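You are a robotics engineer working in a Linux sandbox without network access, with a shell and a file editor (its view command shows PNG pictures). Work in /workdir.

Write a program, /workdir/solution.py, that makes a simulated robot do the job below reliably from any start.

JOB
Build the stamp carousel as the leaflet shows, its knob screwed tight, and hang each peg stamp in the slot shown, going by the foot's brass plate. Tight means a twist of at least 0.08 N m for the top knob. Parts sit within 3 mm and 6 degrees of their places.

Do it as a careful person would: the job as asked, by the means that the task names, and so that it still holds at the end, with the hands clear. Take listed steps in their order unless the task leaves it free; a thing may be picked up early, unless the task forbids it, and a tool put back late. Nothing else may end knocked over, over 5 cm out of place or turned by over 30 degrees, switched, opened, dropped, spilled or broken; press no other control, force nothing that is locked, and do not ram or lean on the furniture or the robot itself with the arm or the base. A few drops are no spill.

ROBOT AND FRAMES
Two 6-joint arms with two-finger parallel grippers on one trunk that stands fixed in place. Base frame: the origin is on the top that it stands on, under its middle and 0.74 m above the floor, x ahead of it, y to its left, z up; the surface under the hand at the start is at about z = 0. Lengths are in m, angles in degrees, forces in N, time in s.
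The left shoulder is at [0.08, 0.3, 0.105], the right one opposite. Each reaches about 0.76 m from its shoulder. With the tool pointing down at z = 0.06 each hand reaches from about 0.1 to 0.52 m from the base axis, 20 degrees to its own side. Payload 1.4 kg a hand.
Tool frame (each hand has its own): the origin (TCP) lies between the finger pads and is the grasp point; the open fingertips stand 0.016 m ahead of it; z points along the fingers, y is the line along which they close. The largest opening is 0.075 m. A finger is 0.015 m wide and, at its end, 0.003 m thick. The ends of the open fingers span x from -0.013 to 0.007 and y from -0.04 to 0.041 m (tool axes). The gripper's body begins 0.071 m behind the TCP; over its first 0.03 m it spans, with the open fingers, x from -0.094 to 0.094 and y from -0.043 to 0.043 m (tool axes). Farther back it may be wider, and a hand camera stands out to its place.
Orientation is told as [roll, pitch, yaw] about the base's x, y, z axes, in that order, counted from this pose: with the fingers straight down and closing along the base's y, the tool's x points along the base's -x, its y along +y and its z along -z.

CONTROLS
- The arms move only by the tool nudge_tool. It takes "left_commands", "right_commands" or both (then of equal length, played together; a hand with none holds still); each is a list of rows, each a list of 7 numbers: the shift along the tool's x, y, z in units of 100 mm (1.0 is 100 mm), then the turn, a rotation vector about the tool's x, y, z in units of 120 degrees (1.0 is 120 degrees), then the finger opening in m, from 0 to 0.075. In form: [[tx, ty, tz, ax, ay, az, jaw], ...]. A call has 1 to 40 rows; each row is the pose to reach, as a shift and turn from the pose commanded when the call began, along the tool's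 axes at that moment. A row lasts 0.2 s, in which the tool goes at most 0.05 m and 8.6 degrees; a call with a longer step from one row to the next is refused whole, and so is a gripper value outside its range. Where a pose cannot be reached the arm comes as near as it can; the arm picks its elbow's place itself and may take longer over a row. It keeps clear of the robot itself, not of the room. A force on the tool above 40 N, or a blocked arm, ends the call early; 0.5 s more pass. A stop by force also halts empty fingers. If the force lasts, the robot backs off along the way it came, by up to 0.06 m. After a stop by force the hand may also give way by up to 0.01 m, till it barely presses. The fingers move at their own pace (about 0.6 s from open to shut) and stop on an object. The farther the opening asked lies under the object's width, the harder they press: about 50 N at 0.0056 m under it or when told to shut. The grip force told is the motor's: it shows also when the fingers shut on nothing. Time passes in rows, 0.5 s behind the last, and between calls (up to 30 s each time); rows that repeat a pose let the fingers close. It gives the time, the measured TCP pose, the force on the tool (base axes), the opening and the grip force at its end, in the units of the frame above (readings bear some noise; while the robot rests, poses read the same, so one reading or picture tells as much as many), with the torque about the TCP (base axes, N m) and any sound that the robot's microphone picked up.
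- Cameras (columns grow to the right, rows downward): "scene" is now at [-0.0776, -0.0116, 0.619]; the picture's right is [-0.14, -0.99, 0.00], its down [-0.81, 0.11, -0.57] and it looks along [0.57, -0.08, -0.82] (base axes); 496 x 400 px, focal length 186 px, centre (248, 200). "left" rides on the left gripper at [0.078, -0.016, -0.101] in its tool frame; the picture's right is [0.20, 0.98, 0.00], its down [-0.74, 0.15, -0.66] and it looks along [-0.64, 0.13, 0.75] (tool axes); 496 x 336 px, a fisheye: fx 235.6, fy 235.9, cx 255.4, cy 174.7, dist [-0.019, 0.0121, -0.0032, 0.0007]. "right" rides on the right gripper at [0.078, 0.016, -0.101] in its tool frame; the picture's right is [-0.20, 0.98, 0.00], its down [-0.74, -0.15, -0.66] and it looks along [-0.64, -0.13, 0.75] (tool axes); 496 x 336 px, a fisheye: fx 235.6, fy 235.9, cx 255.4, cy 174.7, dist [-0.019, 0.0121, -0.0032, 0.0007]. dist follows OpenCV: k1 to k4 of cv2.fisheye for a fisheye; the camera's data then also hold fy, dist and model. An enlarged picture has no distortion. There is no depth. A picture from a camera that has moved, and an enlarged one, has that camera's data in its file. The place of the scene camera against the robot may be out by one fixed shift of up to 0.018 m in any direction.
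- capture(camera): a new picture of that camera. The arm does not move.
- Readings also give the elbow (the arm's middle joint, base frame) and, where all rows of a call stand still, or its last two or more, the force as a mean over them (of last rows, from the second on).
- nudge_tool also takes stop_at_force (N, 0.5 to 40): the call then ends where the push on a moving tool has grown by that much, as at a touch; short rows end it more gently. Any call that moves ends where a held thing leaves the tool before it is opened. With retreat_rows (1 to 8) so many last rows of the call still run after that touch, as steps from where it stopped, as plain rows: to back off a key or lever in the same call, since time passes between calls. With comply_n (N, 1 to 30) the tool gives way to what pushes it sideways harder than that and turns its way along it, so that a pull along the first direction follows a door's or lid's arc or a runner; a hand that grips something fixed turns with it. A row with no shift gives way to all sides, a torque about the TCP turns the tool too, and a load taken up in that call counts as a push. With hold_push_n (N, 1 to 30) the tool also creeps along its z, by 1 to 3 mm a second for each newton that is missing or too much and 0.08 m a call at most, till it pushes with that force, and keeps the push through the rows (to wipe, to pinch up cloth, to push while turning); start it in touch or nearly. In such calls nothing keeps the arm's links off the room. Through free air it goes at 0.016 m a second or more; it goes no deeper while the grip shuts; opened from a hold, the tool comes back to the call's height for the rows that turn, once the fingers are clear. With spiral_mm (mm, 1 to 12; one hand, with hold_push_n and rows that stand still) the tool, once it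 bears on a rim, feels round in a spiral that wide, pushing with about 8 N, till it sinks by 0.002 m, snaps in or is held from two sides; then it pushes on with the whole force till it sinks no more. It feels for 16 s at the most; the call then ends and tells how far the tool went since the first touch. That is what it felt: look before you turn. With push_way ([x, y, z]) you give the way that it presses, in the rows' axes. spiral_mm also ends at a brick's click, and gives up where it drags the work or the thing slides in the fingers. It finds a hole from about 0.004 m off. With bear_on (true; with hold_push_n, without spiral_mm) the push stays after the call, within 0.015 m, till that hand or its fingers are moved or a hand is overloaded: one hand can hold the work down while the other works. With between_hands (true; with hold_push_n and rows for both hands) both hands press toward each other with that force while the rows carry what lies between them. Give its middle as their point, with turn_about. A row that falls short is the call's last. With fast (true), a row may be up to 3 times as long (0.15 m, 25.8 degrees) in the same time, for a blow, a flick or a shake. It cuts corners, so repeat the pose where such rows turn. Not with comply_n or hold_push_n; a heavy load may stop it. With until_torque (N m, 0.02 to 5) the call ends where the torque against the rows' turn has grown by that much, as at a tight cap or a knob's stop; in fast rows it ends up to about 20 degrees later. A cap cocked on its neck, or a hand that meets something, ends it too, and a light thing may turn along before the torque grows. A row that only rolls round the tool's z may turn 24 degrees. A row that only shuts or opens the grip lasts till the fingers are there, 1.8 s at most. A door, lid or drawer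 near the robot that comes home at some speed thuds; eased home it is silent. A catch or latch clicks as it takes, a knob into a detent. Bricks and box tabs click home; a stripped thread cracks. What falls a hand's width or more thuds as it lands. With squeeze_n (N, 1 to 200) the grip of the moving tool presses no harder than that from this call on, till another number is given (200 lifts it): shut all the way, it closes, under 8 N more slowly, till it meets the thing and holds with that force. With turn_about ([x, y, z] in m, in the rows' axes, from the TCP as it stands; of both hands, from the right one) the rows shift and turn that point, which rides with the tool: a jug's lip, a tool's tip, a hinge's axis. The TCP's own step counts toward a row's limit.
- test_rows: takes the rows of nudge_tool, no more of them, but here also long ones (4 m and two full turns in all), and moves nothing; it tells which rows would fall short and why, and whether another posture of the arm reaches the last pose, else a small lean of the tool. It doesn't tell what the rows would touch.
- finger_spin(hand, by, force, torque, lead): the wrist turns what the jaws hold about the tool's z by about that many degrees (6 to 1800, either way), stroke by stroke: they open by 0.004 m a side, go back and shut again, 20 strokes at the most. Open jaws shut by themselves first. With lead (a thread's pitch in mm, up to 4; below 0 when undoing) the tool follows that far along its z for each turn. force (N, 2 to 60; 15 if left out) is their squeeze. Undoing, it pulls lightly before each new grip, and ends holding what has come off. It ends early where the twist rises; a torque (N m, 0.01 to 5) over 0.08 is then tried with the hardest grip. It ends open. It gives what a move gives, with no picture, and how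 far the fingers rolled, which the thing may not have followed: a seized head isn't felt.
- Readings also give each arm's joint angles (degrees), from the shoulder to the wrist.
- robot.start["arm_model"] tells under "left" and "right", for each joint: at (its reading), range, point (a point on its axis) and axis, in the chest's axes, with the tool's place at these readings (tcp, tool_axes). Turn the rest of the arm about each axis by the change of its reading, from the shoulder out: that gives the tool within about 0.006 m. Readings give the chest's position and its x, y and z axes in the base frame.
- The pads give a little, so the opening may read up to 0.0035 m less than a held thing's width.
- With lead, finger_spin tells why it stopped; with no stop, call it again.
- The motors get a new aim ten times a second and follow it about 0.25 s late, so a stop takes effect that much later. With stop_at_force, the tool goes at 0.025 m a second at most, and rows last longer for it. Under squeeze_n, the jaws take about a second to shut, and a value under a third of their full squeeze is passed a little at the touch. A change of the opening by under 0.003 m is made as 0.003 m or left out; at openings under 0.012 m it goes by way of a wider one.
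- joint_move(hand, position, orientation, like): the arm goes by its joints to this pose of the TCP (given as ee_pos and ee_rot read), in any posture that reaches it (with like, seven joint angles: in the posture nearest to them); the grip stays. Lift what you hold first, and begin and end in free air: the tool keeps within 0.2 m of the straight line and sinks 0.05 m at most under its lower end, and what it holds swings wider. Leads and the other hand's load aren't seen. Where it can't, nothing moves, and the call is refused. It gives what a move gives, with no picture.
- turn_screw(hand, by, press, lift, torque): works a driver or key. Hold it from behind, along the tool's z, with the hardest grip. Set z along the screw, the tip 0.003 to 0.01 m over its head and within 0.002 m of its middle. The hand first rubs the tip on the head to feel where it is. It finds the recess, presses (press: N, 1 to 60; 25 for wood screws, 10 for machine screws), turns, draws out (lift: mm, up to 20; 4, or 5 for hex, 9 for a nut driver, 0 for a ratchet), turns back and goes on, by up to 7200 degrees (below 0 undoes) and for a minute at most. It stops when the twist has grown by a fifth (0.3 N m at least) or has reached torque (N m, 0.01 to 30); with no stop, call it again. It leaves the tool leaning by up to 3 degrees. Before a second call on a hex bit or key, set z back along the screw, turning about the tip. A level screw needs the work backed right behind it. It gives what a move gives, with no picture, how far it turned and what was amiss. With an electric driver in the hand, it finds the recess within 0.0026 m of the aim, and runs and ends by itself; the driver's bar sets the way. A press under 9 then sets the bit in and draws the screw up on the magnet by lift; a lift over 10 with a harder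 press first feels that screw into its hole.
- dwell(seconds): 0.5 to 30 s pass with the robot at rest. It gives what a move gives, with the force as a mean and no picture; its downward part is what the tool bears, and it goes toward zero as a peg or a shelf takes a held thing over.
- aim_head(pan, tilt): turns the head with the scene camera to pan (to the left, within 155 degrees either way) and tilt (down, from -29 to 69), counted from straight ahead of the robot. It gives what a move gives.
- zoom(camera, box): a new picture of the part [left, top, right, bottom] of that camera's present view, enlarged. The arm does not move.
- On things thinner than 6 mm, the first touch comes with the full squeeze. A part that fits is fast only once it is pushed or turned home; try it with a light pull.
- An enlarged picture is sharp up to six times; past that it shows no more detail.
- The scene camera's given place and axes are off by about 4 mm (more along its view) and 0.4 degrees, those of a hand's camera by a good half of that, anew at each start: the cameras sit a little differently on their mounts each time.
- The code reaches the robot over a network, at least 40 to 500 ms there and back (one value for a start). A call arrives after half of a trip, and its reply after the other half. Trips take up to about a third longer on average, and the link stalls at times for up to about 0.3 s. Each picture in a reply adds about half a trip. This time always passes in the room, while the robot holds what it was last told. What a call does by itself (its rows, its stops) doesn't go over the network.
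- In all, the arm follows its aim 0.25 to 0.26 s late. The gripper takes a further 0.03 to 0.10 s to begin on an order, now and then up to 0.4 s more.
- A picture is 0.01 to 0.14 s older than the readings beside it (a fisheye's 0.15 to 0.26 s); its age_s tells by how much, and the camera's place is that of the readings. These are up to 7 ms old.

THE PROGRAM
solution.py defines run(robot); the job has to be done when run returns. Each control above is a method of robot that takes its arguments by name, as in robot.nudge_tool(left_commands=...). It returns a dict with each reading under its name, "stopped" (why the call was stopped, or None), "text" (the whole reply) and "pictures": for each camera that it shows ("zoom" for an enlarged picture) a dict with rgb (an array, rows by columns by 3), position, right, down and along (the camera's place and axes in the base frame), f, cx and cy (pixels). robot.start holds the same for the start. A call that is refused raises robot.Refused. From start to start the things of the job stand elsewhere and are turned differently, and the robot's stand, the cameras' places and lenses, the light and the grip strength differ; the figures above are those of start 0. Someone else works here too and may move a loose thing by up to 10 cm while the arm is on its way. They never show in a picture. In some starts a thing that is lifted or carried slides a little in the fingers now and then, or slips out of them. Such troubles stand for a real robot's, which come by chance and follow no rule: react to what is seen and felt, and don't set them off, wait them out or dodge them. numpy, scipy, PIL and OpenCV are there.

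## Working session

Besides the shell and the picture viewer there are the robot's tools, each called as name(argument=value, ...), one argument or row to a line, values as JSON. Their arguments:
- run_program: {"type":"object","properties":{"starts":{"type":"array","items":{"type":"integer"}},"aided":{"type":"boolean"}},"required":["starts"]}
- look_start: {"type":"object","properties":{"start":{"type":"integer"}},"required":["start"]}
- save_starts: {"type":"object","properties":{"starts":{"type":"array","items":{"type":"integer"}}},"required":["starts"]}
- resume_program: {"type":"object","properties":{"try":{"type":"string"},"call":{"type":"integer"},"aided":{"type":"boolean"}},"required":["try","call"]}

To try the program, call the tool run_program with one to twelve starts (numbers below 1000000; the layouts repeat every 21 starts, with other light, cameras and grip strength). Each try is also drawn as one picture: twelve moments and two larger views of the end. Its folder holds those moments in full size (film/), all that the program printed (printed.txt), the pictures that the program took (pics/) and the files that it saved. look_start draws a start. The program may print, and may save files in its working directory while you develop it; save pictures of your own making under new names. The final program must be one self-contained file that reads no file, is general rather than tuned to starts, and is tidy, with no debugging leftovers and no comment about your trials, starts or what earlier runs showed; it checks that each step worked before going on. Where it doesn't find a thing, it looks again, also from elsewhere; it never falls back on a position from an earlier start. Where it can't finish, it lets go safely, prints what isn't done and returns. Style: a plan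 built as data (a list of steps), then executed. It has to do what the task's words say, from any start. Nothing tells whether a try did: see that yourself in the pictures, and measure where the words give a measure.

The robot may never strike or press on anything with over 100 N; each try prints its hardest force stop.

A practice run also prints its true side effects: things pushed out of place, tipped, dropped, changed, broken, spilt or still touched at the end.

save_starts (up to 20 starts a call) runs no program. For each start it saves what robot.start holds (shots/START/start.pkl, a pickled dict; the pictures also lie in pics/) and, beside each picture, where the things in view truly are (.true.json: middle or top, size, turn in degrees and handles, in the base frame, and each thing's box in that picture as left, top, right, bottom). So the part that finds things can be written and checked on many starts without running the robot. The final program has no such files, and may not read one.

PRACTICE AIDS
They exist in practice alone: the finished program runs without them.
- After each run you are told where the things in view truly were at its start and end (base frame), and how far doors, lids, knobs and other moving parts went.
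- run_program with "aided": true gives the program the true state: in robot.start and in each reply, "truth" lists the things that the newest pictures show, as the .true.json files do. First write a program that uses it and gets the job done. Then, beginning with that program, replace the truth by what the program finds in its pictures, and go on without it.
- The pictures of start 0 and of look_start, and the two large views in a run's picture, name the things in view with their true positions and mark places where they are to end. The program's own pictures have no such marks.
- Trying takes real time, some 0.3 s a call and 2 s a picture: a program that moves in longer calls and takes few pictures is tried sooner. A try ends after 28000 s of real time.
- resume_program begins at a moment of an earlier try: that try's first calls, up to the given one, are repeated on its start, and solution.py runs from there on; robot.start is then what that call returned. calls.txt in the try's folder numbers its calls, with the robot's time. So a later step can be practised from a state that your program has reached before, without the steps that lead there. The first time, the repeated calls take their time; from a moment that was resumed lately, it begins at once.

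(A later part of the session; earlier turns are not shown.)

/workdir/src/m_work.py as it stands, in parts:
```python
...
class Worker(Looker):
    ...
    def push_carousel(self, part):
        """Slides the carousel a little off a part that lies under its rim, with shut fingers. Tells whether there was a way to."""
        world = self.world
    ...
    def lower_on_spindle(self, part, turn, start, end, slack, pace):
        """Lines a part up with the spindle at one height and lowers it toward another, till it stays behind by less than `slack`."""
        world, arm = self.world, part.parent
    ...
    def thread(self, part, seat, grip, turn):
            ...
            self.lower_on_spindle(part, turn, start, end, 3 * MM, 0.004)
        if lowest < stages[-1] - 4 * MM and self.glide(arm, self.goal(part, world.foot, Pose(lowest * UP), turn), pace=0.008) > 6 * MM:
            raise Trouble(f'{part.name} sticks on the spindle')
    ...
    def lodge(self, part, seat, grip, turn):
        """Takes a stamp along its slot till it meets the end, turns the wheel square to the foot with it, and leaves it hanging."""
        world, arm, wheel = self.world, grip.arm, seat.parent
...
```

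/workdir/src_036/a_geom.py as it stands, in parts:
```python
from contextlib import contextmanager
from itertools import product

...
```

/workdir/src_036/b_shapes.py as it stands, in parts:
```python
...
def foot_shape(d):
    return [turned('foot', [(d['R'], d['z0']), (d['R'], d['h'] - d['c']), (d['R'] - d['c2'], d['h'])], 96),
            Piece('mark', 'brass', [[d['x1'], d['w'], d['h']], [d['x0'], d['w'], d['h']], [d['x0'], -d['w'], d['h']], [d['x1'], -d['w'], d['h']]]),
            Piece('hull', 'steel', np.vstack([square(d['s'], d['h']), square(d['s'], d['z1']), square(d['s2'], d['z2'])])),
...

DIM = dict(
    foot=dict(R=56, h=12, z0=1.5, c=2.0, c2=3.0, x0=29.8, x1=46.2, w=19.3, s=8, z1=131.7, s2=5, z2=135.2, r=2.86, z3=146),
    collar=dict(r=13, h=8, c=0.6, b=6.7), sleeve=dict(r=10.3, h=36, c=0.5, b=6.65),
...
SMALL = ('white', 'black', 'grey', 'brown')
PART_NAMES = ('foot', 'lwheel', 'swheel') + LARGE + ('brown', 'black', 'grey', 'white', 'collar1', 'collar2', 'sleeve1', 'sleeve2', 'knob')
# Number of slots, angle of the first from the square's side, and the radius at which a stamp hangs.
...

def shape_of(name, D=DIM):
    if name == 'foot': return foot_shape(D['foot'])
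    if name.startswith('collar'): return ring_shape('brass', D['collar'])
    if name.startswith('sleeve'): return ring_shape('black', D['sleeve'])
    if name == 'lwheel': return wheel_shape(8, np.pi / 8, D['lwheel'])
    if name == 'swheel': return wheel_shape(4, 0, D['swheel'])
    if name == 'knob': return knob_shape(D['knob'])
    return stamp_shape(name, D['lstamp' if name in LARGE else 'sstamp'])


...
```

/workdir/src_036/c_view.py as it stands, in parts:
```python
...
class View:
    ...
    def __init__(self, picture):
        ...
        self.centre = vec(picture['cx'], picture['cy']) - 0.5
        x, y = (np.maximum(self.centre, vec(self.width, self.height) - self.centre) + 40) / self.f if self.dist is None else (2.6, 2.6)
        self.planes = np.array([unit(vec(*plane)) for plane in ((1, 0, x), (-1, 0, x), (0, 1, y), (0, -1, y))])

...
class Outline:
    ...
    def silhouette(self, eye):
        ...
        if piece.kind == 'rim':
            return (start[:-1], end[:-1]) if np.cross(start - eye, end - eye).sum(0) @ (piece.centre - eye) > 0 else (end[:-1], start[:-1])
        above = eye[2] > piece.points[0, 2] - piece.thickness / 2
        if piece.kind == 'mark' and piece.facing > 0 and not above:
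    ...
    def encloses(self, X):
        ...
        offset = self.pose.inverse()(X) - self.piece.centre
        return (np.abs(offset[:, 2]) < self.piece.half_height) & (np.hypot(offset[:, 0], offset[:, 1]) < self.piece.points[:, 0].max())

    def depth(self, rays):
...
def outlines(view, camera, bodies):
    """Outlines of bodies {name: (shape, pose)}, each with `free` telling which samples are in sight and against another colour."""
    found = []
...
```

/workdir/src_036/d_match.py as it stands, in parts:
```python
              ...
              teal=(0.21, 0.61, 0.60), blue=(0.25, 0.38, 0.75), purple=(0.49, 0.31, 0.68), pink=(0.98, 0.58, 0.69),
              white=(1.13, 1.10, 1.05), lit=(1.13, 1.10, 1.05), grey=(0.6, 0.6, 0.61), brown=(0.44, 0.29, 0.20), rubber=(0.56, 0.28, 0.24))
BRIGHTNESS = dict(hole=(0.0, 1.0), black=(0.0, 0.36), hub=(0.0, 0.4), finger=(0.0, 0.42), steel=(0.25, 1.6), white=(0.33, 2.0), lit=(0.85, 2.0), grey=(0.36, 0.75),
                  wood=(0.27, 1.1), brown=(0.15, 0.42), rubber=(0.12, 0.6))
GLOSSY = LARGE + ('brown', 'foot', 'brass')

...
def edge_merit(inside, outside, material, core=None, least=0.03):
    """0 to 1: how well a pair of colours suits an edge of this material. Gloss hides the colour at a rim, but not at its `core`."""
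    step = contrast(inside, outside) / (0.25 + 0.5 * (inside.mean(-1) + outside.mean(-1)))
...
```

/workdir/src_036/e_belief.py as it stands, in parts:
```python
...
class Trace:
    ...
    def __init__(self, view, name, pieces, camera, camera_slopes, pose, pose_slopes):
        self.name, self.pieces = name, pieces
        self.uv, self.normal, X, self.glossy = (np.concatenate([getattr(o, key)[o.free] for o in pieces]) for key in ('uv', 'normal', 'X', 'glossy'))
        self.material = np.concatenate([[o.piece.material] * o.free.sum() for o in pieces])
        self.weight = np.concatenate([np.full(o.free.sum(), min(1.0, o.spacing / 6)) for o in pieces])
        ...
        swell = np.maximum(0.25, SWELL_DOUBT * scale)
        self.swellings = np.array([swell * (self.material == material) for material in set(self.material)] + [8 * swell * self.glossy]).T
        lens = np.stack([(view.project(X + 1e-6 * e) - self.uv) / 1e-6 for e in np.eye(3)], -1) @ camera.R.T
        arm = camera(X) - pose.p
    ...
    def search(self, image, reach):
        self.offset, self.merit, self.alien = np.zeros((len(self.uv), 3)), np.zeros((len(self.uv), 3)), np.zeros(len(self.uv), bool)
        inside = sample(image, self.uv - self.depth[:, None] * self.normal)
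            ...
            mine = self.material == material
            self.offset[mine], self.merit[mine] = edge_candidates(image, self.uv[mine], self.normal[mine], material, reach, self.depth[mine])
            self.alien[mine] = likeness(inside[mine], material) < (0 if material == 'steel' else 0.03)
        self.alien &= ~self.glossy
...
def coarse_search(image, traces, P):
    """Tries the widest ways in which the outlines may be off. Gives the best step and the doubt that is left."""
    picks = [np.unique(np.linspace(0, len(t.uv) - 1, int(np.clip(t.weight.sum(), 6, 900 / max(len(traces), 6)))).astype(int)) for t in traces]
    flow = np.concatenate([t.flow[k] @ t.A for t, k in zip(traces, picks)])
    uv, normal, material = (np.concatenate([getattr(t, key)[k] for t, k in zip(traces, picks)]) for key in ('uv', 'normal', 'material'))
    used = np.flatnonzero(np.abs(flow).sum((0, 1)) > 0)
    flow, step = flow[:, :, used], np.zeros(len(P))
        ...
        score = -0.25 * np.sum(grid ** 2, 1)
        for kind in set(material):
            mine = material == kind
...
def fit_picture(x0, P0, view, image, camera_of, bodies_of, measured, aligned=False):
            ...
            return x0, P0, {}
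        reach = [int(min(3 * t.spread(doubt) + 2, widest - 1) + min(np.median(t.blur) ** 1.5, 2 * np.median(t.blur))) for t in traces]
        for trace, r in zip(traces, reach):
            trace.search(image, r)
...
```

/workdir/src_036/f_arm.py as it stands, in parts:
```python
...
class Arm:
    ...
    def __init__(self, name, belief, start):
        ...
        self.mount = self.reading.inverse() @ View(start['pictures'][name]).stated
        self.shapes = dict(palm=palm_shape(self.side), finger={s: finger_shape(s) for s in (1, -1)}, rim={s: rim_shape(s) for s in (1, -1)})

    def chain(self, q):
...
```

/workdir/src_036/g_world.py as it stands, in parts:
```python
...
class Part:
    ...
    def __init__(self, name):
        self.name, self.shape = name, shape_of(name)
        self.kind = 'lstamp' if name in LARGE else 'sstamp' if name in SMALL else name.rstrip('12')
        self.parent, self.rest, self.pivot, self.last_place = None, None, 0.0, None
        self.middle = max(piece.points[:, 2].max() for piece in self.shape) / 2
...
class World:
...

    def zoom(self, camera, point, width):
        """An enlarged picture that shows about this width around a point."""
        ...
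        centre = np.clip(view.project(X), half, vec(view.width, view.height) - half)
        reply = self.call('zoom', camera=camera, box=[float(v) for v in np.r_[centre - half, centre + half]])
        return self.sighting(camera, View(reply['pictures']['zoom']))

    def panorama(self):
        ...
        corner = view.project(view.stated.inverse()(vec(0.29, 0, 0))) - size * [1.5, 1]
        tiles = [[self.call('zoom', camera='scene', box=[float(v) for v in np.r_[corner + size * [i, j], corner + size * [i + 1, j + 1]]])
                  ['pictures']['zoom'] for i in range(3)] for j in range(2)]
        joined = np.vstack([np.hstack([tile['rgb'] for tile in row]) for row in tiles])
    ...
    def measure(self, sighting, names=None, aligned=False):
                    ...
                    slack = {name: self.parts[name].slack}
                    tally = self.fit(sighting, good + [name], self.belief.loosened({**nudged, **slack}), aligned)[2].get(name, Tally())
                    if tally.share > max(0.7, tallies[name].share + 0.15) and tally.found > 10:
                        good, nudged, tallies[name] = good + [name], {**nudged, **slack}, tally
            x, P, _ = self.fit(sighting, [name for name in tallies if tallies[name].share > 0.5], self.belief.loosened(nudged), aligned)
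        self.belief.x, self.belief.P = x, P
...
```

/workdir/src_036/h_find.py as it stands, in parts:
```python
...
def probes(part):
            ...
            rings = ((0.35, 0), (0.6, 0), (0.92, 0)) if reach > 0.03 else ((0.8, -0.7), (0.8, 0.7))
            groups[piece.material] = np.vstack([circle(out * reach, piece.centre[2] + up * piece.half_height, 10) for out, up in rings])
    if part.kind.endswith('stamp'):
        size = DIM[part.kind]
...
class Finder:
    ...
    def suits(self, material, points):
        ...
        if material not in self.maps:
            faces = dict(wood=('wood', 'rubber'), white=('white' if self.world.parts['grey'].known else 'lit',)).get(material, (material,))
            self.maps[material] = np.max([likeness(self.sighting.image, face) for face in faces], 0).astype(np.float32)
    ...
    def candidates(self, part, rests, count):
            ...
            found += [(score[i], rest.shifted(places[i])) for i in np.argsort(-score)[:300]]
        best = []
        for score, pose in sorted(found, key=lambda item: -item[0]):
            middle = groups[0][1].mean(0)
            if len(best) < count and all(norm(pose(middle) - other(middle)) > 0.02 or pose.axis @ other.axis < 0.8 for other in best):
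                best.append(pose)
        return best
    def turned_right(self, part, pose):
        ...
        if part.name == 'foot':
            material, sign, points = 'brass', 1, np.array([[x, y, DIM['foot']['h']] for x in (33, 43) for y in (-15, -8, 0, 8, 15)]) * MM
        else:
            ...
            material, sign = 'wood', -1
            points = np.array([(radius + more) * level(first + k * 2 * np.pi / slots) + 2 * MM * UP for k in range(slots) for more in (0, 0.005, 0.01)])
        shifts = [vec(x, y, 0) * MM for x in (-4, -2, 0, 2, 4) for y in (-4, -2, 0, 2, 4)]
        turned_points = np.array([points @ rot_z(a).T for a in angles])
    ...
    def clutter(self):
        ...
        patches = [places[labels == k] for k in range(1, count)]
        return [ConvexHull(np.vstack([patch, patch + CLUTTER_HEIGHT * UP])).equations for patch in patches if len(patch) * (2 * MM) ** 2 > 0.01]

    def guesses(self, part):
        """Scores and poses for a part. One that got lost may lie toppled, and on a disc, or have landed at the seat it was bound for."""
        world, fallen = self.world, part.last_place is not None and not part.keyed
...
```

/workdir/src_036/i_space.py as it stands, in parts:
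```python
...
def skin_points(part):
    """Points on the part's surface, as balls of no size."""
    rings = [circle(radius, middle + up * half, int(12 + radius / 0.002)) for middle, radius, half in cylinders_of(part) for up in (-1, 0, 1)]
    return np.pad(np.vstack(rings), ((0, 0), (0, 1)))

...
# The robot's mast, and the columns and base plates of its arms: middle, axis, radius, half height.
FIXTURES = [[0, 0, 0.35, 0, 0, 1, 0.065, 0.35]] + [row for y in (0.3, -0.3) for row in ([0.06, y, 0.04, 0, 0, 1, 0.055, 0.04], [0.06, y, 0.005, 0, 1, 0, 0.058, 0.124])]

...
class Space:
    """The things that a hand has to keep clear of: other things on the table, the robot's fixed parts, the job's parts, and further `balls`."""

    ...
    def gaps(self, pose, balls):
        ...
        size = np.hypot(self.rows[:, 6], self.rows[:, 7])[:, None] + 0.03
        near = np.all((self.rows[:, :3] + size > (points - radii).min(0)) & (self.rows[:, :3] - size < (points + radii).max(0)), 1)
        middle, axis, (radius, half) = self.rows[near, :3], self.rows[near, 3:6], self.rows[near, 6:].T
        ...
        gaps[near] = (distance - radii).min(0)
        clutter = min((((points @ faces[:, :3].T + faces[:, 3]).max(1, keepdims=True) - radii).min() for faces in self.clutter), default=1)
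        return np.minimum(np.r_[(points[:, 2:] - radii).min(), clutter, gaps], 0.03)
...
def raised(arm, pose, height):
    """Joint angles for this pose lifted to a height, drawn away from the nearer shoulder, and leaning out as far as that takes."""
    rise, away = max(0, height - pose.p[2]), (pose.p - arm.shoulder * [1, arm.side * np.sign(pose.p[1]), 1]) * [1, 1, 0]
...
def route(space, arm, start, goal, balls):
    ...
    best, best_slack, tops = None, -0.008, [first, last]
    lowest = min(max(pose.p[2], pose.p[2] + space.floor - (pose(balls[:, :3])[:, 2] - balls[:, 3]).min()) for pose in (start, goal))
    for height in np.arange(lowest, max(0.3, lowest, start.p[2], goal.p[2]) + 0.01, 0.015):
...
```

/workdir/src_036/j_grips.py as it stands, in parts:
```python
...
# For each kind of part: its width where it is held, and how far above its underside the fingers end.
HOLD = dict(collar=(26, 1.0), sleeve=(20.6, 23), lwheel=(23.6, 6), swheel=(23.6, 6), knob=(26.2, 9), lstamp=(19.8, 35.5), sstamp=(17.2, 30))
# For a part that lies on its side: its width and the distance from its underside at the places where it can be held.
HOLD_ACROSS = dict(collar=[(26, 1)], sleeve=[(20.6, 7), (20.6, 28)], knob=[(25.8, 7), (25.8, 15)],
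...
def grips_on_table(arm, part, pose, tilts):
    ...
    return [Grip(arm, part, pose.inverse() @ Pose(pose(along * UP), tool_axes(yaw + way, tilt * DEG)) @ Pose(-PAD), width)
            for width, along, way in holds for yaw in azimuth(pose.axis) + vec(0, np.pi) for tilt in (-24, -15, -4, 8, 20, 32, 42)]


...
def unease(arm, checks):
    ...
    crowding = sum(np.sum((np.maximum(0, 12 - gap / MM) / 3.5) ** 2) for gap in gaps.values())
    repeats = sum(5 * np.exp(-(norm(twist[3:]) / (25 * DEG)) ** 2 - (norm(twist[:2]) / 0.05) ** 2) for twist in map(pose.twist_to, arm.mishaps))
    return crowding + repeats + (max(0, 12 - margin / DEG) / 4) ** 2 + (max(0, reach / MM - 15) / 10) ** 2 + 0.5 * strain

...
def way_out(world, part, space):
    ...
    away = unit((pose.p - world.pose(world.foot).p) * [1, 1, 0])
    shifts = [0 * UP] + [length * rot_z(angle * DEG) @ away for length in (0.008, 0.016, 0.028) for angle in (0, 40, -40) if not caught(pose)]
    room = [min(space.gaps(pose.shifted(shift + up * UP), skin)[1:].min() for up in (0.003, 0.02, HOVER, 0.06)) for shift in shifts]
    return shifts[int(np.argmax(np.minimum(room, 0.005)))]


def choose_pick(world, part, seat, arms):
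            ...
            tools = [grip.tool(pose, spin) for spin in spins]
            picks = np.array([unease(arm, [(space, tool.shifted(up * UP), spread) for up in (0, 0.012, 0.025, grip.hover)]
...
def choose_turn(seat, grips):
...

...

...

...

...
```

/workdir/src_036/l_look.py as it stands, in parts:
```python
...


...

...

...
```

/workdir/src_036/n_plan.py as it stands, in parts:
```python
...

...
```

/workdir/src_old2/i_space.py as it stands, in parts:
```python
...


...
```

```bash
cd /workdir && rm -rf src_pre && cp -r src src_pre && cat > p38.py <<'E'
from ed import sub
sub('a','''from contextlib import contextmanager
''','''"""Builds the stamp carousel as its leaflet shows.

The parts are found, and followed in the fingers, by fitting their outlines to pictures. The same fits correct the
cameras' places and the arms' readings, so that all moves are made in true poses. The plan (`make_plan`, at the end)
is a list of steps. Each job in it is confirmed by sight; after a mishap the robot looks round and tries it again.
"""
from contextlib import contextmanager
''')
sub('b','''            Piece('mark', 'brass', [[d['x1'], d['w'], d['h']], [d['x0'], d['w'], d['h']], [d['x0'], -d['w'], d['h']], [d['x1'], -d['w'], d['h']]]),''',
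'''            Piece('mark', 'brass', [[d[x], side * d['w'], d['h']] for x, side in (('x1', 1), ('x0', 1), ('x0', -1), ('x1', -1))]),''')
sub('b','''PART_NAMES = ('foot', 'lwheel', 'swheel') + LARGE + ('brown', 'black', 'grey', 'white', 'collar1', 'collar2', 'sleeve1', 'sleeve2', 'knob')''',
'''PART_NAMES = ('foot', 'lwheel', 'swheel', *LARGE, 'brown', 'black', 'grey', 'white',
              'collar1', 'collar2', 'sleeve1', 'sleeve2', 'knob')''')
sub('b','''def shape_of(name, D=DIM):
    if name == 'foot': return foot_shape(D['foot'])
    if name.startswith('collar'): return ring_shape('brass', D['collar'])
    if name.startswith('sleeve'): return ring_shape('black', D['sleeve'])
    if name == 'lwheel': return wheel_shape(8, np.pi / 8, D['lwheel'])
    if name == 'swheel': return wheel_shape(4, 0, D['swheel'])
    if name == 'knob': return knob_shape(D['knob'])
    return stamp_shape(name, D['lstamp' if name in LARGE else 'sstamp'])
''','''def kind_of(name):
    return 'lstamp' if name in LARGE else 'sstamp' if name in SMALL else name.rstrip('12')


def shape_of(name):
    kind = kind_of(name)
    if kind in SLOTS:
        return wheel_shape(*SLOTS[kind][:2], DIM[kind])
    if kind in ('collar', 'sleeve'):
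        return ring_shape('brass' if kind == 'collar' else 'black', DIM[kind])
    if kind in ('lstamp', 'sstamp'):
        return stamp_shape(name, DIM[kind])
    return foot_shape(DIM[kind]) if kind == 'foot' else knob_shape(DIM[kind])
''')
sub('b','DIM = dict(\n',"# The parts' radii, widths and heights, as the shapes above use them.\nDIM = dict(\n")
sub('g','''        self.name, self.shape = name, shape_of(name)
        self.kind = 'lstamp' if name in LARGE else 'sstamp' if name in SMALL else name.rstrip('12')
''','''        self.name, self.kind, self.shape = name, kind_of(name), shape_of(name)
''')
sub('c','''        x, y = (np.maximum(self.centre, vec(self.width, self.height) - self.centre) + 40) / self.f if self.dist is None else (2.6, 2.6)
''','''        half_size = np.maximum(self.centre, vec(self.width, self.height) - self.centre) + 40
        x, y = half_size / self.f if self.dist is None else (2.6, 2.6)
''')
sub('c','''            return (start[:-1], end[:-1]) if np.cross(start - eye, end - eye).sum(0) @ (piece.centre - eye) > 0 else (end[:-1], start[:-1])
''','''            clockwise = np.cross(start - eye, end - eye).sum(0) @ (piece.centre - eye) > 0
            return (start[:-1], end[:-1]) if clockwise else (end[:-1], start[:-1])
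''')
sub('c','''        return (np.abs(offset[:, 2]) < self.piece.half_height) & (np.hypot(offset[:, 0], offset[:, 1]) < self.piece.points[:, 0].max())
''','''        radius = np.hypot(offset[:, 0], offset[:, 1])
        return (np.abs(offset[:, 2]) < self.piece.half_height) & (radius < self.piece.points[:, 0].max())
''')
sub('c','''"""Outlines of bodies {name: (shape, pose)}, each with `free` telling which samples are in sight and against another colour."""''',
'''"""Outlines of bodies {name: (shape, pose)}; `free` tells which samples are in sight and against another colour."""''')
sub('d','''              white=(1.13, 1.10, 1.05), lit=(1.13, 1.10, 1.05), grey=(0.6, 0.6, 0.61), brown=(0.44, 0.29, 0.20), rubber=(0.56, 0.28, 0.24))
BRIGHTNESS = dict(hole=(0.0, 1.0), black=(0.0, 0.36), hub=(0.0, 0.4), finger=(0.0, 0.42), steel=(0.25, 1.6), white=(0.33, 2.0), lit=(0.85, 2.0), grey=(0.36, 0.75),
                  wood=(0.27, 1.1), brown=(0.15, 0.42), rubber=(0.12, 0.6))''','''              white=(1.13, 1.10, 1.05), lit=(1.13, 1.10, 1.05), grey=(0.6, 0.6, 0.61), brown=(0.44, 0.29, 0.20),
              rubber=(0.56, 0.28, 0.24))
BRIGHTNESS = dict(hole=(0.0, 1.0), black=(0.0, 0.36), hub=(0.0, 0.4), finger=(0.0, 0.42), steel=(0.25, 1.6), white=(0.33, 2.0),
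                  lit=(0.85, 2.0), grey=(0.36, 0.75), wood=(0.27, 1.1), brown=(0.15, 0.42), rubber=(0.12, 0.6))''')
sub('d','''"""0 to 1: how well a pair of colours suits an edge of this material. Gloss hides the colour at a rim, but not at its `core`."""''',
'''"""0 to 1: how well two colours suit an edge of this material. Gloss hides the colour at a rim, but not at its `core`."""''')
sub('e','''        self.uv, self.normal, X, self.glossy = (np.concatenate([getattr(o, key)[o.free] for o in pieces]) for key in ('uv', 'normal', 'X', 'glossy'))''',
'''        self.uv, self.normal, X, self.glossy = (np.concatenate([getattr(o, key)[o.free] for o in pieces])
                                                for key in ('uv', 'normal', 'X', 'glossy'))''')
sub('e','''        self.swellings = np.array([swell * (self.material == material) for material in set(self.material)] + [8 * swell * self.glossy]).T''',
'''        self.swellings = np.array([swell * (self.material == material) for material in set(self.material)]
                                  + [8 * swell * self.glossy]).T''')
sub('e','''        self.offset, self.merit, self.alien = np.zeros((len(self.uv), 3)), np.zeros((len(self.uv), 3)), np.zeros(len(self.uv), bool)''',
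'''        count = len(self.uv)
        self.offset, self.merit, self.alien = np.zeros((count, 3)), np.zeros((count, 3)), np.zeros(count, bool)''')
sub('e','''            self.offset[mine], self.merit[mine] = edge_candidates(image, self.uv[mine], self.normal[mine], material, reach, self.depth[mine])''',
'''            self.offset[mine], self.merit[mine] = edge_candidates(image, self.uv[mine], self.normal[mine], material, reach,
                                                                  self.depth[mine])''')
sub('e','''    picks = [np.unique(np.linspace(0, len(t.uv) - 1, int(np.clip(t.weight.sum(), 6, 900 / max(len(traces), 6)))).astype(int)) for t in traces]''',
'''    most = 900 / max(len(traces), 6)
    picks = [np.unique(np.linspace(0, len(t.uv) - 1, int(np.clip(t.weight.sum(), 6, most))).astype(int)) for t in traces]''')
sub('e','''    uv, normal, material = (np.concatenate([getattr(t, key)[k] for t, k in zip(traces, picks)]) for key in ('uv', 'normal', 'material'))''',
'''    uv, normal, material = (np.concatenate([getattr(t, key)[k] for t, k in zip(traces, picks)])
                            for key in ('uv', 'normal', 'material'))''')
sub('e','''        reach = [int(min(3 * t.spread(doubt) + 2, widest - 1) + min(np.median(t.blur) ** 1.5, 2 * np.median(t.blur))) for t in traces]''',
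'''        reach = [int(min(3 * t.spread(doubt) + 2, widest - 1) + min(np.median(t.blur) ** 1.5, 2 * np.median(t.blur)))
                 for t in traces]''')
sub('f','''        self.shapes = dict(palm=palm_shape(self.side), finger={s: finger_shape(s) for s in (1, -1)}, rim={s: rim_shape(s) for s in (1, -1)})''',
'''        self.shapes = dict(palm=palm_shape(self.side), finger={s: finger_shape(s) for s in (1, -1)},
                           rim={s: rim_shape(s) for s in (1, -1)})''')
sub('g','''        tiles = [[self.call('zoom', camera='scene', box=[float(v) for v in np.r_[corner + size * [i, j], corner + size * [i + 1, j + 1]]])
                  ['pictures']['zoom'] for i in range(3)] for j in range(2)]''','''        tiles = [[self.enlarge('scene', corner + size * [i, j], corner + size * [i + 1, j + 1]) for i in range(3)]
                 for j in range(2)]''')
sub('g','''        reply = self.call('zoom', camera=camera, box=[float(v) for v in np.r_[centre - half, centre + half]])
        return self.sighting(camera, View(reply['pictures']['zoom']))''','''        return self.sighting(camera, View(self.enlarge(camera, centre - half, centre + half)))''')
sub('g','''    def zoom(self, camera, point, width):''','''    def enlarge(self, camera, low, high):
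        return self.call('zoom', camera=camera, box=[float(v) for v in (*low, *high)])['pictures']['zoom']

    def zoom(self, camera, point, width):''')
sub('g','''                    tally = self.fit(sighting, good + [name], self.belief.loosened({**nudged, **slack}), aligned)[2].get(name, Tally())''',
'''                    loosened = self.belief.loosened({**nudged, **slack})
                    tally = self.fit(sighting, good + [name], loosened, aligned)[2].get(name, Tally())''')
sub('g','''            x, P, _ = self.fit(sighting, [name for name in tallies if tallies[name].share > 0.5], self.belief.loosened(nudged), aligned)''',
'''            trusted = [name for name in tallies if tallies[name].share > 0.5]
            x, P, _ = self.fit(sighting, trusted, self.belief.loosened(nudged), aligned)''')
sub('h','''            groups[piece.material] = np.vstack([circle(out * reach, piece.centre[2] + up * piece.half_height, 10) for out, up in rings])''',
'''            groups[piece.material] = np.vstack([circle(out * reach, piece.centre[2] + up * piece.half_height, 10)
                                                for out, up in rings])''')
sub('h','''            faces = dict(wood=('wood', 'rubber'), white=('white' if self.world.parts['grey'].known else 'lit',)).get(material, (material,))''',
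'''            white = 'white' if self.world.parts['grey'].known else 'lit'
            faces = dict(wood=['wood', 'rubber'], white=[white]).get(material, [material])''')
sub('h','''        best = []
        for score, pose in sorted(found, key=lambda item: -item[0]):
            middle = groups[0][1].mean(0)
            if len(best) < count and all(norm(pose(middle) - other(middle)) > 0.02 or pose.axis @ other.axis < 0.8 for other in best):
                best.append(pose)''','''        best, middle = [], groups[0][1].mean(0)
        for score, pose in sorted(found, key=lambda item: -item[0]):
            apart = (norm(pose(middle) - other(middle)) > 0.02 or pose.axis @ other.axis < 0.8 for other in best)
            if len(best) < count and all(apart):
                best.append(pose)''')
sub('h','''            material, sign, points = 'brass', 1, np.array([[x, y, DIM['foot']['h']] for x in (33, 43) for y in (-15, -8, 0, 8, 15)]) * MM''',
'''            material, sign = 'brass', 1
            points = np.array([[x, y, DIM['foot']['h']] for x in (33, 43) for y in (-15, -8, 0, 8, 15)]) * MM''')
sub('h','''            points = np.array([(radius + more) * level(first + k * 2 * np.pi / slots) + 2 * MM * UP for k in range(slots) for more in (0, 0.005, 0.01)])''',
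'''            points = np.array([(radius + more) * level(first + k * 2 * np.pi / slots) + 2 * MM * UP
                               for k in range(slots) for more in (0, 0.005, 0.01)])''')
sub('h','''        return [ConvexHull(np.vstack([patch, patch + CLUTTER_HEIGHT * UP])).equations for patch in patches if len(patch) * (2 * MM) ** 2 > 0.01]''',
'''        return [ConvexHull(np.vstack([patch, patch + CLUTTER_HEIGHT * UP])).equations
                for patch in patches if len(patch) * (2 * MM) ** 2 > 0.01]''')
sub('h','''"""Scores and poses for a part. One that got lost may lie toppled, and on a disc, or have landed at the seat it was bound for."""''',
'''"""Scores and poses for a part. One that got lost may lie toppled, or on a disc, or at the seat it was bound for."""''')
sub('i','''    rings = [circle(radius, middle + up * half, int(12 + radius / 0.002)) for middle, radius, half in cylinders_of(part) for up in (-1, 0, 1)]''',
'''    rings = [circle(radius, middle + up * half, int(12 + radius / 0.002))
             for middle, radius, half in cylinders_of(part) for up in (-1, 0, 1)]''')
sub('i','''FIXTURES = [[0, 0, 0.35, 0, 0, 1, 0.065, 0.35]] + [row for y in (0.3, -0.3) for row in ([0.06, y, 0.04, 0, 0, 1, 0.055, 0.04], [0.06, y, 0.005, 0, 1, 0, 0.058, 0.124])]''',
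'''FIXTURES = [[0, 0, 0.35, 0, 0, 1, 0.065, 0.35],
            [0.06, 0.3, 0.04, 0, 0, 1, 0.055, 0.04], [0.06, 0.3, 0.005, 0, 1, 0, 0.058, 0.124],
            [0.06, -0.3, 0.04, 0, 0, 1, 0.055, 0.04], [0.06, -0.3, 0.005, 0, 1, 0, 0.058, 0.124]]''')
sub('i','''"""The things that a hand has to keep clear of: other things on the table, the robot's fixed parts, the job's parts, and further `balls`."""''',
'''"""What a hand has to keep clear of: the table and its clutter, the robot's fixtures, the parts, and further `balls`."""''')
sub('i','''        near = np.all((self.rows[:, :3] + size > (points - radii).min(0)) & (self.rows[:, :3] - size < (points + radii).max(0)), 1)''',
'''        low, high = (points - radii).min(0), (points + radii).max(0)
        near = np.all((self.rows[:, :3] + size > low) & (self.rows[:, :3] - size < high), 1)''')
sub('i','''        clutter = min((((points @ faces[:, :3].T + faces[:, 3]).max(1, keepdims=True) - radii).min() for faces in self.clutter), default=1)''',
'''        outside = [(points @ faces[:, :3].T + faces[:, 3]).max(1, keepdims=True) - radii for faces in self.clutter]
        clutter = min(map(np.min, outside), default=1)''')
sub('i','''"""Joint angles for this pose lifted to a height, drawn away from the nearer shoulder, and leaning out as far as that takes."""''',
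'''"""Joint angles for this pose lifted to a height, drawn away from the nearer shoulder, and leaning out if need be."""''')
sub('i','''    lowest = min(max(pose.p[2], pose.p[2] + space.floor - (pose(balls[:, :3])[:, 2] - balls[:, 3]).min()) for pose in (start, goal))''',
'''    lowest = min(pose.p[2] + max(0, space.floor - (pose(balls[:, :3])[:, 2] - balls[:, 3]).min()) for pose in (start, goal))''')
sub('j','''HOLD = dict(collar=(26, 1.0), sleeve=(20.6, 23), lwheel=(23.6, 6), swheel=(23.6, 6), knob=(26.2, 9), lstamp=(19.8, 35.5), sstamp=(17.2, 30))''',
'''HOLD = dict(collar=(26, 1.0), sleeve=(20.6, 23), lwheel=(23.6, 6), swheel=(23.6, 6), knob=(26.2, 9),
            lstamp=(19.8, 35.5), sstamp=(17.2, 30))''')
sub('j','''            for width, along, way in holds for yaw in azimuth(pose.axis) + vec(0, np.pi) for tilt in (-24, -15, -4, 8, 20, 32, 42)]''',
'''            for width, along, way in holds for yaw in azimuth(pose.axis) + vec(0, np.pi)
            for tilt in (-24, -15, -4, 8, 20, 32, 42)]''')
sub('j','''    repeats = sum(5 * np.exp(-(norm(twist[3:]) / (25 * DEG)) ** 2 - (norm(twist[:2]) / 0.05) ** 2) for twist in map(pose.twist_to, arm.mishaps))''',
'''    repeats = sum(5 * np.exp(-(norm(twist[3:]) / (25 * DEG)) ** 2 - (norm(twist[:2]) / 0.05) ** 2)
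                  for twist in map(pose.twist_to, arm.mishaps))''')
sub('j','''    shifts = [0 * UP] + [length * rot_z(angle * DEG) @ away for length in (0.008, 0.016, 0.028) for angle in (0, 40, -40) if not caught(pose)]
    room = [min(space.gaps(pose.shifted(shift + up * UP), skin)[1:].min() for up in (0.003, 0.02, HOVER, 0.06)) for shift in shifts]''',
'''    shifts = [0 * UP] + [length * rot_z(angle * DEG) @ away
                         for length in (0.008, 0.016, 0.028) for angle in (0, 40, -40) if not caught(pose)]
    room = [min(space.gaps(pose.shifted(shift + up * UP), skin)[1:].min() for up in (0.003, 0.02, HOVER, 0.06))
            for shift in shifts]''')
sub('j','''            picks = np.array([unease(arm, [(space, tool.shifted(up * UP), spread) for up in (0, 0.012, 0.025, grip.hover)]
                                     + [(space, tool.shifted(out + up * UP), shut) for up in ((0.003, HOVER) if out.any() else ())])
                              for tool in tools])''','''            way = [(up * UP, spread) for up in (0, 0.012, 0.025, grip.hover)]
            way += [(out + up * UP, shut) for up in (0.003, HOVER) if out.any()]
            picks = np.array([unease(arm, [(space, tool.shifted(shift), balls) for shift, balls in way]) for tool in tools])''')
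sub('j','''    options = [(seat.price(grip) + seat.cost(grip, turn), grip, turn) for grip in grips for turn in seat.spins[::9 if grip.part.keyed else 1]]''',
'''    options = [(seat.price(grip) + seat.cost(grip, turn), grip, turn)
               for grip in grips for turn in seat.spins[::9 if grip.part.keyed else 1]]''')
sub('j','''        balls = hand_balls(grip.arm, grip.ajar)
        return unease(grip.arm, [(self.space, grip.tool(pose, spin), balls) for pose in (self.foot.shifted(self.lowest(grip) * UP), self.over)])''',
'''        balls, way = hand_balls(grip.arm, grip.ajar), (self.foot.shifted(self.lowest(grip) * UP), self.over)
        return unease(grip.arm, [(self.space, grip.tool(pose, spin), balls) for pose in way])''')
sub('j','''        return self.space.neighbours([self.wheel @ self.at(self.entry * share, 5 * MM) for share in (0, 0.5, 1)], self.skin, 4 * MM)''',
'''        way = [self.wheel @ self.at(self.entry * share, 5 * MM) for share in (0, 0.5, 1)]
        return self.space.neighbours(way, self.skin, 4 * MM)''')
sub('j','''        way = [(0, 0.0025, ajar), (0, 0.015, ajar), (0, HOVER, ajar), (self.entry / 2, 0.005, shut), (self.entry, 0.005, shut), (self.entry, HOVER, shut)]''',
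'''        way = [(0, 0.0025, ajar), (0, 0.015, ajar), (0, HOVER, ajar),
               (self.entry / 2, 0.005, shut), (self.entry, 0.005, shut), (self.entry, HOVER, shut)]''')
sub('j','''        return view + unease(grip.arm, [(self.space, grip.tool(self.wheel @ self.at(out, up), spin), balls) for out, up, balls in way])''',
'''        checks = [(self.space, grip.tool(self.wheel @ self.at(out, up), spin), balls) for out, up, balls in way]
        return view + unease(grip.arm, checks)''')
sub('j','''        balls = hand_balls(grip.arm, grip.wide)
        return unease(grip.arm, [(self.space, grip.tool(self.home.shifted(up * UP), spin), balls) for up in (0, 0.02, grip.hover)])''',
'''        balls, way = hand_balls(grip.arm, grip.wide), [self.home.shifted(up * UP) for up in (0, 0.02, grip.hover)]
        return unease(grip.arm, [(self.space, grip.tool(pose, spin), balls) for pose in way])''')
sub('j','''            if cost < least and apart > 0.12 and joint_margin(giver.solve(tool)) > 8 * DEG and joint_margin(grip.arm.solve(taker)) > 8 * DEG:''',
'''            margins = (joint_margin(arm.solve(place)) for arm, place in ((giver, tool), (grip.arm, taker)))
            if cost < least and apart > 0.12 and all(margin > 8 * DEG for margin in margins):''')
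sub('j','''"""The easiest way to slide the carousel off a part by a tooth of its large wheel: arm, tool pose at the rim, direction. Or None."""''',
'''"""The easiest way to slide the carousel off a part by its large wheel: arm, tool pose at the rim, direction. Or None."""''')
sub('j','''            for arm, yaw, tilt in product(world.arms.values(), SPINS, (-10, 5, 20)):
                tool = Pose(hub.p - (DIM['lwheel']['R'] + 4) * MM * way - 6 * MM * UP, tool_axes(yaw, tilt * DEG)) @ Pose(-FINGER_END)''',
'''            rim = hub.p - (DIM['lwheel']['R'] + 4) * MM * way - 6 * MM * UP
            for arm, yaw, tilt in product(world.arms.values(), SPINS, (-10, 5, 20)):
                tool = Pose(rim, tool_axes(yaw, tilt * DEG)) @ Pose(-FINGER_END)''')
sub('l','''LOOKOUTS = ((0.24, 0.22, 0.19, -45, 18), (0.39, 0.18, 0.19, -80, 29), (0.36, 0.09, 0.21, 10, 26), (0.23, 0.02, 0.19, -10, 22), (0.21, 0.12, 0.18, -85, 18))''',
'''LOOKOUTS = ((0.24, 0.22, 0.19, -45, 18), (0.39, 0.18, 0.19, -80, 29), (0.36, 0.09, 0.21, 10, 26),
            (0.23, 0.02, 0.19, -10, 22), (0.21, 0.12, 0.18, -85, 18))''')
sub('l','''        self.steady = self.steady - set(missing) | {part for part in refound if norm(world.pose(part).p - part.last_place) < 4 * MM}''',
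'''        self.steady -= set(missing)
        self.steady |= {part for part in refound if norm(world.pose(part).p - part.last_place) < 4 * MM}''')
sub('l','''            yield from filter(None, (self.viewpoint(world.pose(world.foot).p + 0.075 * level(angle) + 0.013 * UP) for angle in SPINS[2::4]))''',
'''            under_rim = (world.pose(world.foot).p + 0.075 * level(angle) + 0.013 * UP for angle in SPINS[2::4])
            yield from filter(None, map(self.viewpoint, under_rim))''')
sub('m','''"""Slides the carousel a little off a part that lies under its rim, with shut fingers. Tells whether there was a way to."""''',
'''"""Slides the carousel, with shut fingers, off a part that lies under its rim. Tells whether there was a way to."""''')
sub('m','''"""Lines a part up with the spindle at one height and lowers it toward another, till it stays behind by less than `slack`."""''',
'''"""Lines a part up with the spindle at one height and lowers it toward another, till it lags by less than `slack`."""''')
sub('m','''        if lowest < stages[-1] - 4 * MM and self.glide(arm, self.goal(part, world.foot, Pose(lowest * UP), turn), pace=0.008) > 6 * MM:''',
'''        bottom = self.goal(part, world.foot, Pose(lowest * UP), turn)
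        if lowest < stages[-1] - 4 * MM and self.glide(arm, bottom, pace=0.008) > 6 * MM:''')
sub('m','''"""Takes a stamp along its slot till it meets the end, turns the wheel square to the foot with it, and leaves it hanging."""''',
'''"""Takes a stamp to the end of its slot, turns the wheel square to the foot with it, and leaves it hanging."""''')
sub('n','''                any(map(self.move_to_spare, Space(self.world, [part]).neighbours([self.world.pose(part)], skin_points(part), 0.03)))''',
'''                for neighbour in Space(self.world, [part]).neighbours([self.world.pose(part)], skin_points(part), 0.03):
                    if self.move_to_spare(neighbour):
                        break''')
sub('n','''"""The grip and turn in which a held part goes to its seat, or None. One that is held across first changes hands, as a rule."""''',
'''"""The grip and turn in which a held part goes to its seat, or None. One held across changes hands first, as a rule."""''')
sub('n','''            if job.done and job.seat_kind is SlotSeat and (seen.get(job.part.name) is False or self.off_seat(job.part, job.seat(world, job.part)) > 2.5 * MM):
                job.done = False''','''            if job.done and job.seat_kind is SlotSeat:
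                job.done = seen.get(job.part.name) is not False and self.off_seat(job.part, job.seat(world, job.part)) < 2.5 * MM''')
E
python3 p38.py && awk 'length>130 {print FILENAME":"FNR": "$0}' src/*.py; grep -n "shape_of(" *.py | head; cat lib.py | head -60; ls t6*.py t7*.py
```

```text
p38.py:16:sub('b','''def shape_of(name, D=DIM):
p38.py:28:def shape_of(name):
p38.py:39:sub('g','''        self.name, self.shape = name, shape_of(name)
p38.py:41:''','''        self.name, self.kind, self.shape = name, kind_of(name), shape_of(name)
solution.py:218:def shape_of(name, D=DIM):
solution.py:884:        self.name, self.shape = name, shape_of(name)
t1.py:3:B={k:(shape_of(k),p) for k,p in T.items()}
t18.py:29:            D=copy.deepcopy(DIM); D[kind][key]+=0.2; sh=shape_of(name,D); col=[]
t2.py:24:    v=View(loadpic(f'runs/004_start{st}/pics/005_zoom.png')); B={k:(shape_of(k),p) for k,p in truth(st).items()}
t4.py:26:    def outs(D,v,cam): return outlines(v,cam,{name:(shape_of(name,D),T[name])})
import os; os.environ['OMP_NUM_THREADS']='1'; os.environ['OPENBLAS_NUM_THREADS']='1'
import pickle,json,glob,sys,time
for f in sorted(glob.glob('/workdir/src/*.py')): exec(compile(open(f).read(),f,'exec'))
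from mont import mont
exec(compile(open('/workdir/dev.py').read(),'dev.py','exec'))
np.set_printoptions(precision=2,suppress=True,linewidth=200)
U=np.repeat([1e3,57.3],3)
def truth(start):
    out={}
    for t in json.load(open(f'/workdir/shots/{start}/pics/000_scene.true.json'))['things']:
        n=t['name']; w=n.split()
        k='foot' if 'foot' in n else w[1] if 'collar' in n or 'sleeve' in n or 'stamp' in n else n[0]+'wheel'
        if k in('collar','sleeve'): k+='2' if k+'1' in out else '1'
        out[k]=Pose([t['centre'][0],t['centre'][1],0],rot_z((t['yaw']-90)*DEG))
    return out
class Replay:
    class Refused(Exception): pass
    def __init__(s,run):
        s.dir=f'/workdir/runs/{run}'; s.log=pickle.load(open(s.dir+'/log.pkl','rb')); s.n=0
        files=iter(sorted((f for f in glob.glob(s.dir+'/pics/*.png') if not os.path.basename(f).startswith('000_')),key=lambda f:int(os.path.basename(f).split('_')[0])))
        files=list(files); extra=len(files)-sum(len(e[2]['pictures']) for e in s.log); files=iter(files[extra:] if 0<extra<=3 and os.path.exists(s.dir+'/first.txt') else files)
        s.files={(n+1,c):next(files,None) for n,e in enumerate(s.log) for c in e[2]['pictures']}
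        f=s.dir+'/start.pkl'
        s.start=pickle.load(open(f if os.path.exists(f) else f'/workdir/shots/{run.split("start")[1]}/start.pkl','rb'))
    def reply(s,n):
        name,kw,r,_=s.log[n-1]; r=dict(r)
        r['pictures']={c:dict(p,rgb=cv2.imread(s.files[n,c])[:,:,::-1]) for c,p in r['pictures'].items()}
        return r
    def __getattr__(s,name):
        def g(**kw):
            s.n+=1; assert s.log[s.n-1][0]==name,(s.n,name,s.log[s.n-1][0]); return s.reply(s.n)
        return g
def overlay(w,s,scale=1,gamma=0.7,label=False):
    view=s.view; im=(255*(view.rgb[:,:,::-1]/255.)**gamma).astype('u1'); im=cv2.resize(im,None,fx=scale,fy=scale,interpolation=cv2.INTER_CUBIC)
    x=w.belief.x; seen=set()
    for o in outlines(view,w.camera(s.camera,view,x)[0],{k:b[:2] for k,b in w.bodies(s.camera,x).items()}):
        if o.piece.material=='robot' or o.piece.kind=='rim': continue
        for p in o.uv[o.free]: cv2.circle(im,tuple(np.round(((p+.5)*scale-.5)*8).astype(int)),6,(0,255,0),-1,cv2.LINE_AA,3)
        if label and o.name not in seen: cv2.putText(im,o.name,tuple((o.uv.max(0)*scale).astype(int)),0,0.5,(0,255,255),1); seen.add(o.name)
    return im

def snapshot(run,n,_c={}):
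    """World and sighting as they were just before the measure at call n."""
    if run not in _c: _c[run]=Replay(run)
    R=_c[run]; st=pickle.load(open(f'{R.dir}/m/{n:04d}.pkl','rb')); w=World(R); set_state(w,st)
    first=int(open(R.dir+'/first.txt').read()) if os.path.exists(R.dir+'/first.txt') else 0
    pic=list(R.reply(n-first)['pictures'].values())[0]
    return w,w.sighting(st['camera'],View(pic)),st['names']
def snaps(run): return sorted(int(os.path.basename(f)[:-4]) for f in glob.glob(f'/workdir/runs/{run}/m/*.pkl'))
def verdicts(w,s,names,scale=1,gamma=0.6):
    view=s.view; im=(255*(view.rgb[:,:,::-1]/255.)**gamma).astype('u1'); im=cv2.resize(im,None,fx=scale,fy=scale,interpolation=cv2.INTER_CUBIC)
    x=w.belief.x; cam,cs=w.camera(s.camera,view,x); B=w.bodies(s.camera,x); seen=outlines(view,cam,{k:b[:2] for k,b in B.items()})
    for name in names:
        ps=[o for o in seen if o.name==name and o.free.any()]
        if not ps: continue
        t=Trace(view,name,ps,cam,cs,*B[name][1:]); t.search(s.image,4); t.evidence(0*x,0)
        for p,f,a in zip(t.uv,t.support>0.15,t.alien): cv2.circle(im,tuple(np.round(((p+.5)*scale-.5)*8).astype(int)),9,(0,255,0) if f else (0,0,255) if a else (0,255,255),-1,cv2.LINE_AA,3)
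    return im
t6.py
t60.py
t61.py
t62.py
t63.py
t64.py
t65.py
t66.py
t67.py
t68.py
t69.py
t7.py
t70.py
t71.py
t72.py
t73.py
t74.py
t75.py
```

```bash
cd /workdir && cat > t81.py <<'E'
# replays a logged run through the present source and compares the calls
import sys; sys.path.insert(0,'/workdir')
from lib import *
def flat(v):
    if isinstance(v,dict): return [x for k in sorted(v) for x in flat(v[k])]
    if isinstance(v,(list,tuple)): return [x for e in v for x in flat(e)]
    return [] if isinstance(v,str) else [float(v)]
class Check(Replay):
    worst=0
    def save(s): pass
    def __getattr__(s,name):
        def g(**kw):
            s.n+=1; e=s.log[s.n-1]; a,b=flat(kw),flat(e[1])
            if e[0]!=name or len(a)!=len(b): raise SystemExit(f'diverged at {s.n} of {len(s.log)}: {name} {e[0]} {len(a)} {len(b)} worst {s.worst}')
            s.worst=max(s.worst,np.abs(np.array(a)-b).max() if a else 0); return s.reply(s.n)
        return g
import lib
lib.checkpoint=lambda worker,label: worker.world.call('dwell',seconds=0.5)
R=Check(sys.argv[1]); Builder(World(R)).build(lib.PLAN); print('same',R.n,len(R.log),R.worst)
E
(timeout 560 python3 t81.py 036_start54 2>&1 | tail -4) & (timeout 560 python3 t81.py 036_start52 2>&1 | tail -4); wait
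```

```text
  File "dev.py", line 54, in log
    r=[e for e in m.world.robot.log[-2:] if e[0]=='nudge_tool'][-1][2]
      ~~~~~~~~~~~~~~~~~~~~~~~~~~~~~~~~~~~~~~~~~~~~~~~~~~~~~~~~~^^^^
IndexError: list index out of range
  File "dev.py", line 54, in log
    r=[e for e in m.world.robot.log[-2:] if e[0]=='nudge_tool'][-1][2]
      ~~~~~~~~~~~~~~~~~~~~~~~~~~~~~~~~~~~~~~~~~~~~~~~~~~~~~~~~~^^^^
IndexError: list index out of range
```

```bash
cd /workdir && sed -i 's/^R=Check(sys.argv\[1\]);/Mover.play=lib._play\nR=Check(sys.argv[1]);/' t81.py && ((timeout 560 python3 t81.py 036_start54 2>&1 | tail -4) & (timeout 560 python3 t81.py 036_start52 2>&1 | tail -4); wait)
```

```text
diverged at 104 of 646: nudge_tool nudge_tool 21 126 worst 0.02853058828156918
diverged at 145 of 639: nudge_tool nudge_tool 22 21 worst 0.09954481277236482
```

```bash
cd /workdir && sed -i "s#glob.glob('/workdir/src/\*.py')#glob.glob('/workdir/'+os.environ.get('SRC','src')+'/*.py')#" lib.py && sed -i 's/            s.worst=max(s.worst,np.abs(np.array(a)-b).max() if a else 0); return s.reply(s.n)/            d=np.abs(np.array(a)-b).max() if a else 0; OUT.append((s.n,name,a,d)); s.worst=max(s.worst,d); return s.reply(s.n)/; s/^import lib$/import lib, atexit; OUT=[]; atexit.register(lambda: pickle.dump(OUT,open("\/tmp\/out_"+os.environ.get("SRC","src")+".pkl","wb")))/' t81.py && ((PYTHONHASHSEED=1 SRC=src_036 timeout 560 python3 t81.py 036_start54 2>&1 | tail -4) & (PYTHONHASHSEED=1 timeout 560 python3 t81.py 036_start54 2>&1 | tail -4); wait); python3 -c "
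import pickle,numpy as np
a,b=[pickle.load(open(f'/tmp/out_{s}.pkl','rb')) for s in ('src','src_036')]
print(len(a),len(b),max(np.abs(np.array(x[2])-y[2]).max() for x,y in zip(a,b) if x[2]))
print([(x[0],x[1],round(x[3],4)) for x in a if x[3]>1e-3][:20])"
```

```text
the large purple stamp: purple has slipped out of the fingers
the large pink stamp: pink has slipped out of the fingers
diverged at 309 of 639: nudge_tool nudge_tool 28 35 worst 0.14523354152254342
the large purple stamp: purple has slipped out of the fingers
the large pink stamp: pink has slipped out of the fingers
diverged at 309 of 639: nudge_tool nudge_tool 28 35 worst 0.14523354152254342
308 308 2.4424906541753444e-15
[(44, 'zoom', np.float64(0.0065)), (52, 'zoom', np.float64(0.0205)), (54, 'zoom', np.float64(0.0159)), (59, 'zoom', np.float64(0.008)), (65, 'zoom', np.float64(0.0032)), (70, 'zoom', np.float64(0.0111)), (76, 'zoom', np.float64(0.0769)), (78, 'zoom', np.float64(0.0323)), (82, 'zoom', np.float64(0.0119)), (88, 'zoom', np.float64(0.0016)), (90, 'nudge_tool', np.float64(0.005)), (93, 'zoom', np.float64(0.0015)), (97, 'zoom', np.float64(0.0082)), (105, 'zoom', np.float64(0.0157)), (108, 'zoom', np.float64(0.0121)), (111, 'zoom', np.float64(0.014)), (118, 'zoom', np.float64(0.0021)), (120, 'nudge_tool', np.float64(0.0057)), (121, 'nudge_tool', np.float64(0.0034)), (124, 'zoom', np.float64(0.0072))]
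```

```bash
cd /workdir && sed -i 's/in set(self.material)/in np.unique(self.material)/; s/in set(material)/in np.unique(material)/' src/e_belief.py && grep -n "np.unique(self.material)\|np.unique(material)" src/e_belief.py && awk 'length>130' src/*.py; python3 build.py dev.py && rm -rf src_037 && cp -r src src_037 && timeout 200 python3 t81.py 036_start54 2>&1 | tail -1
```

```text
78:        self.swellings = np.array([swell * (self.material == material) for material in np.unique(self.material)]
97:        for material in np.unique(self.material):
152:        for kind in np.unique(material):
diverged at 136 of 639: nudge_tool nudge_tool 35 21 worst 0.06975642406110358
```

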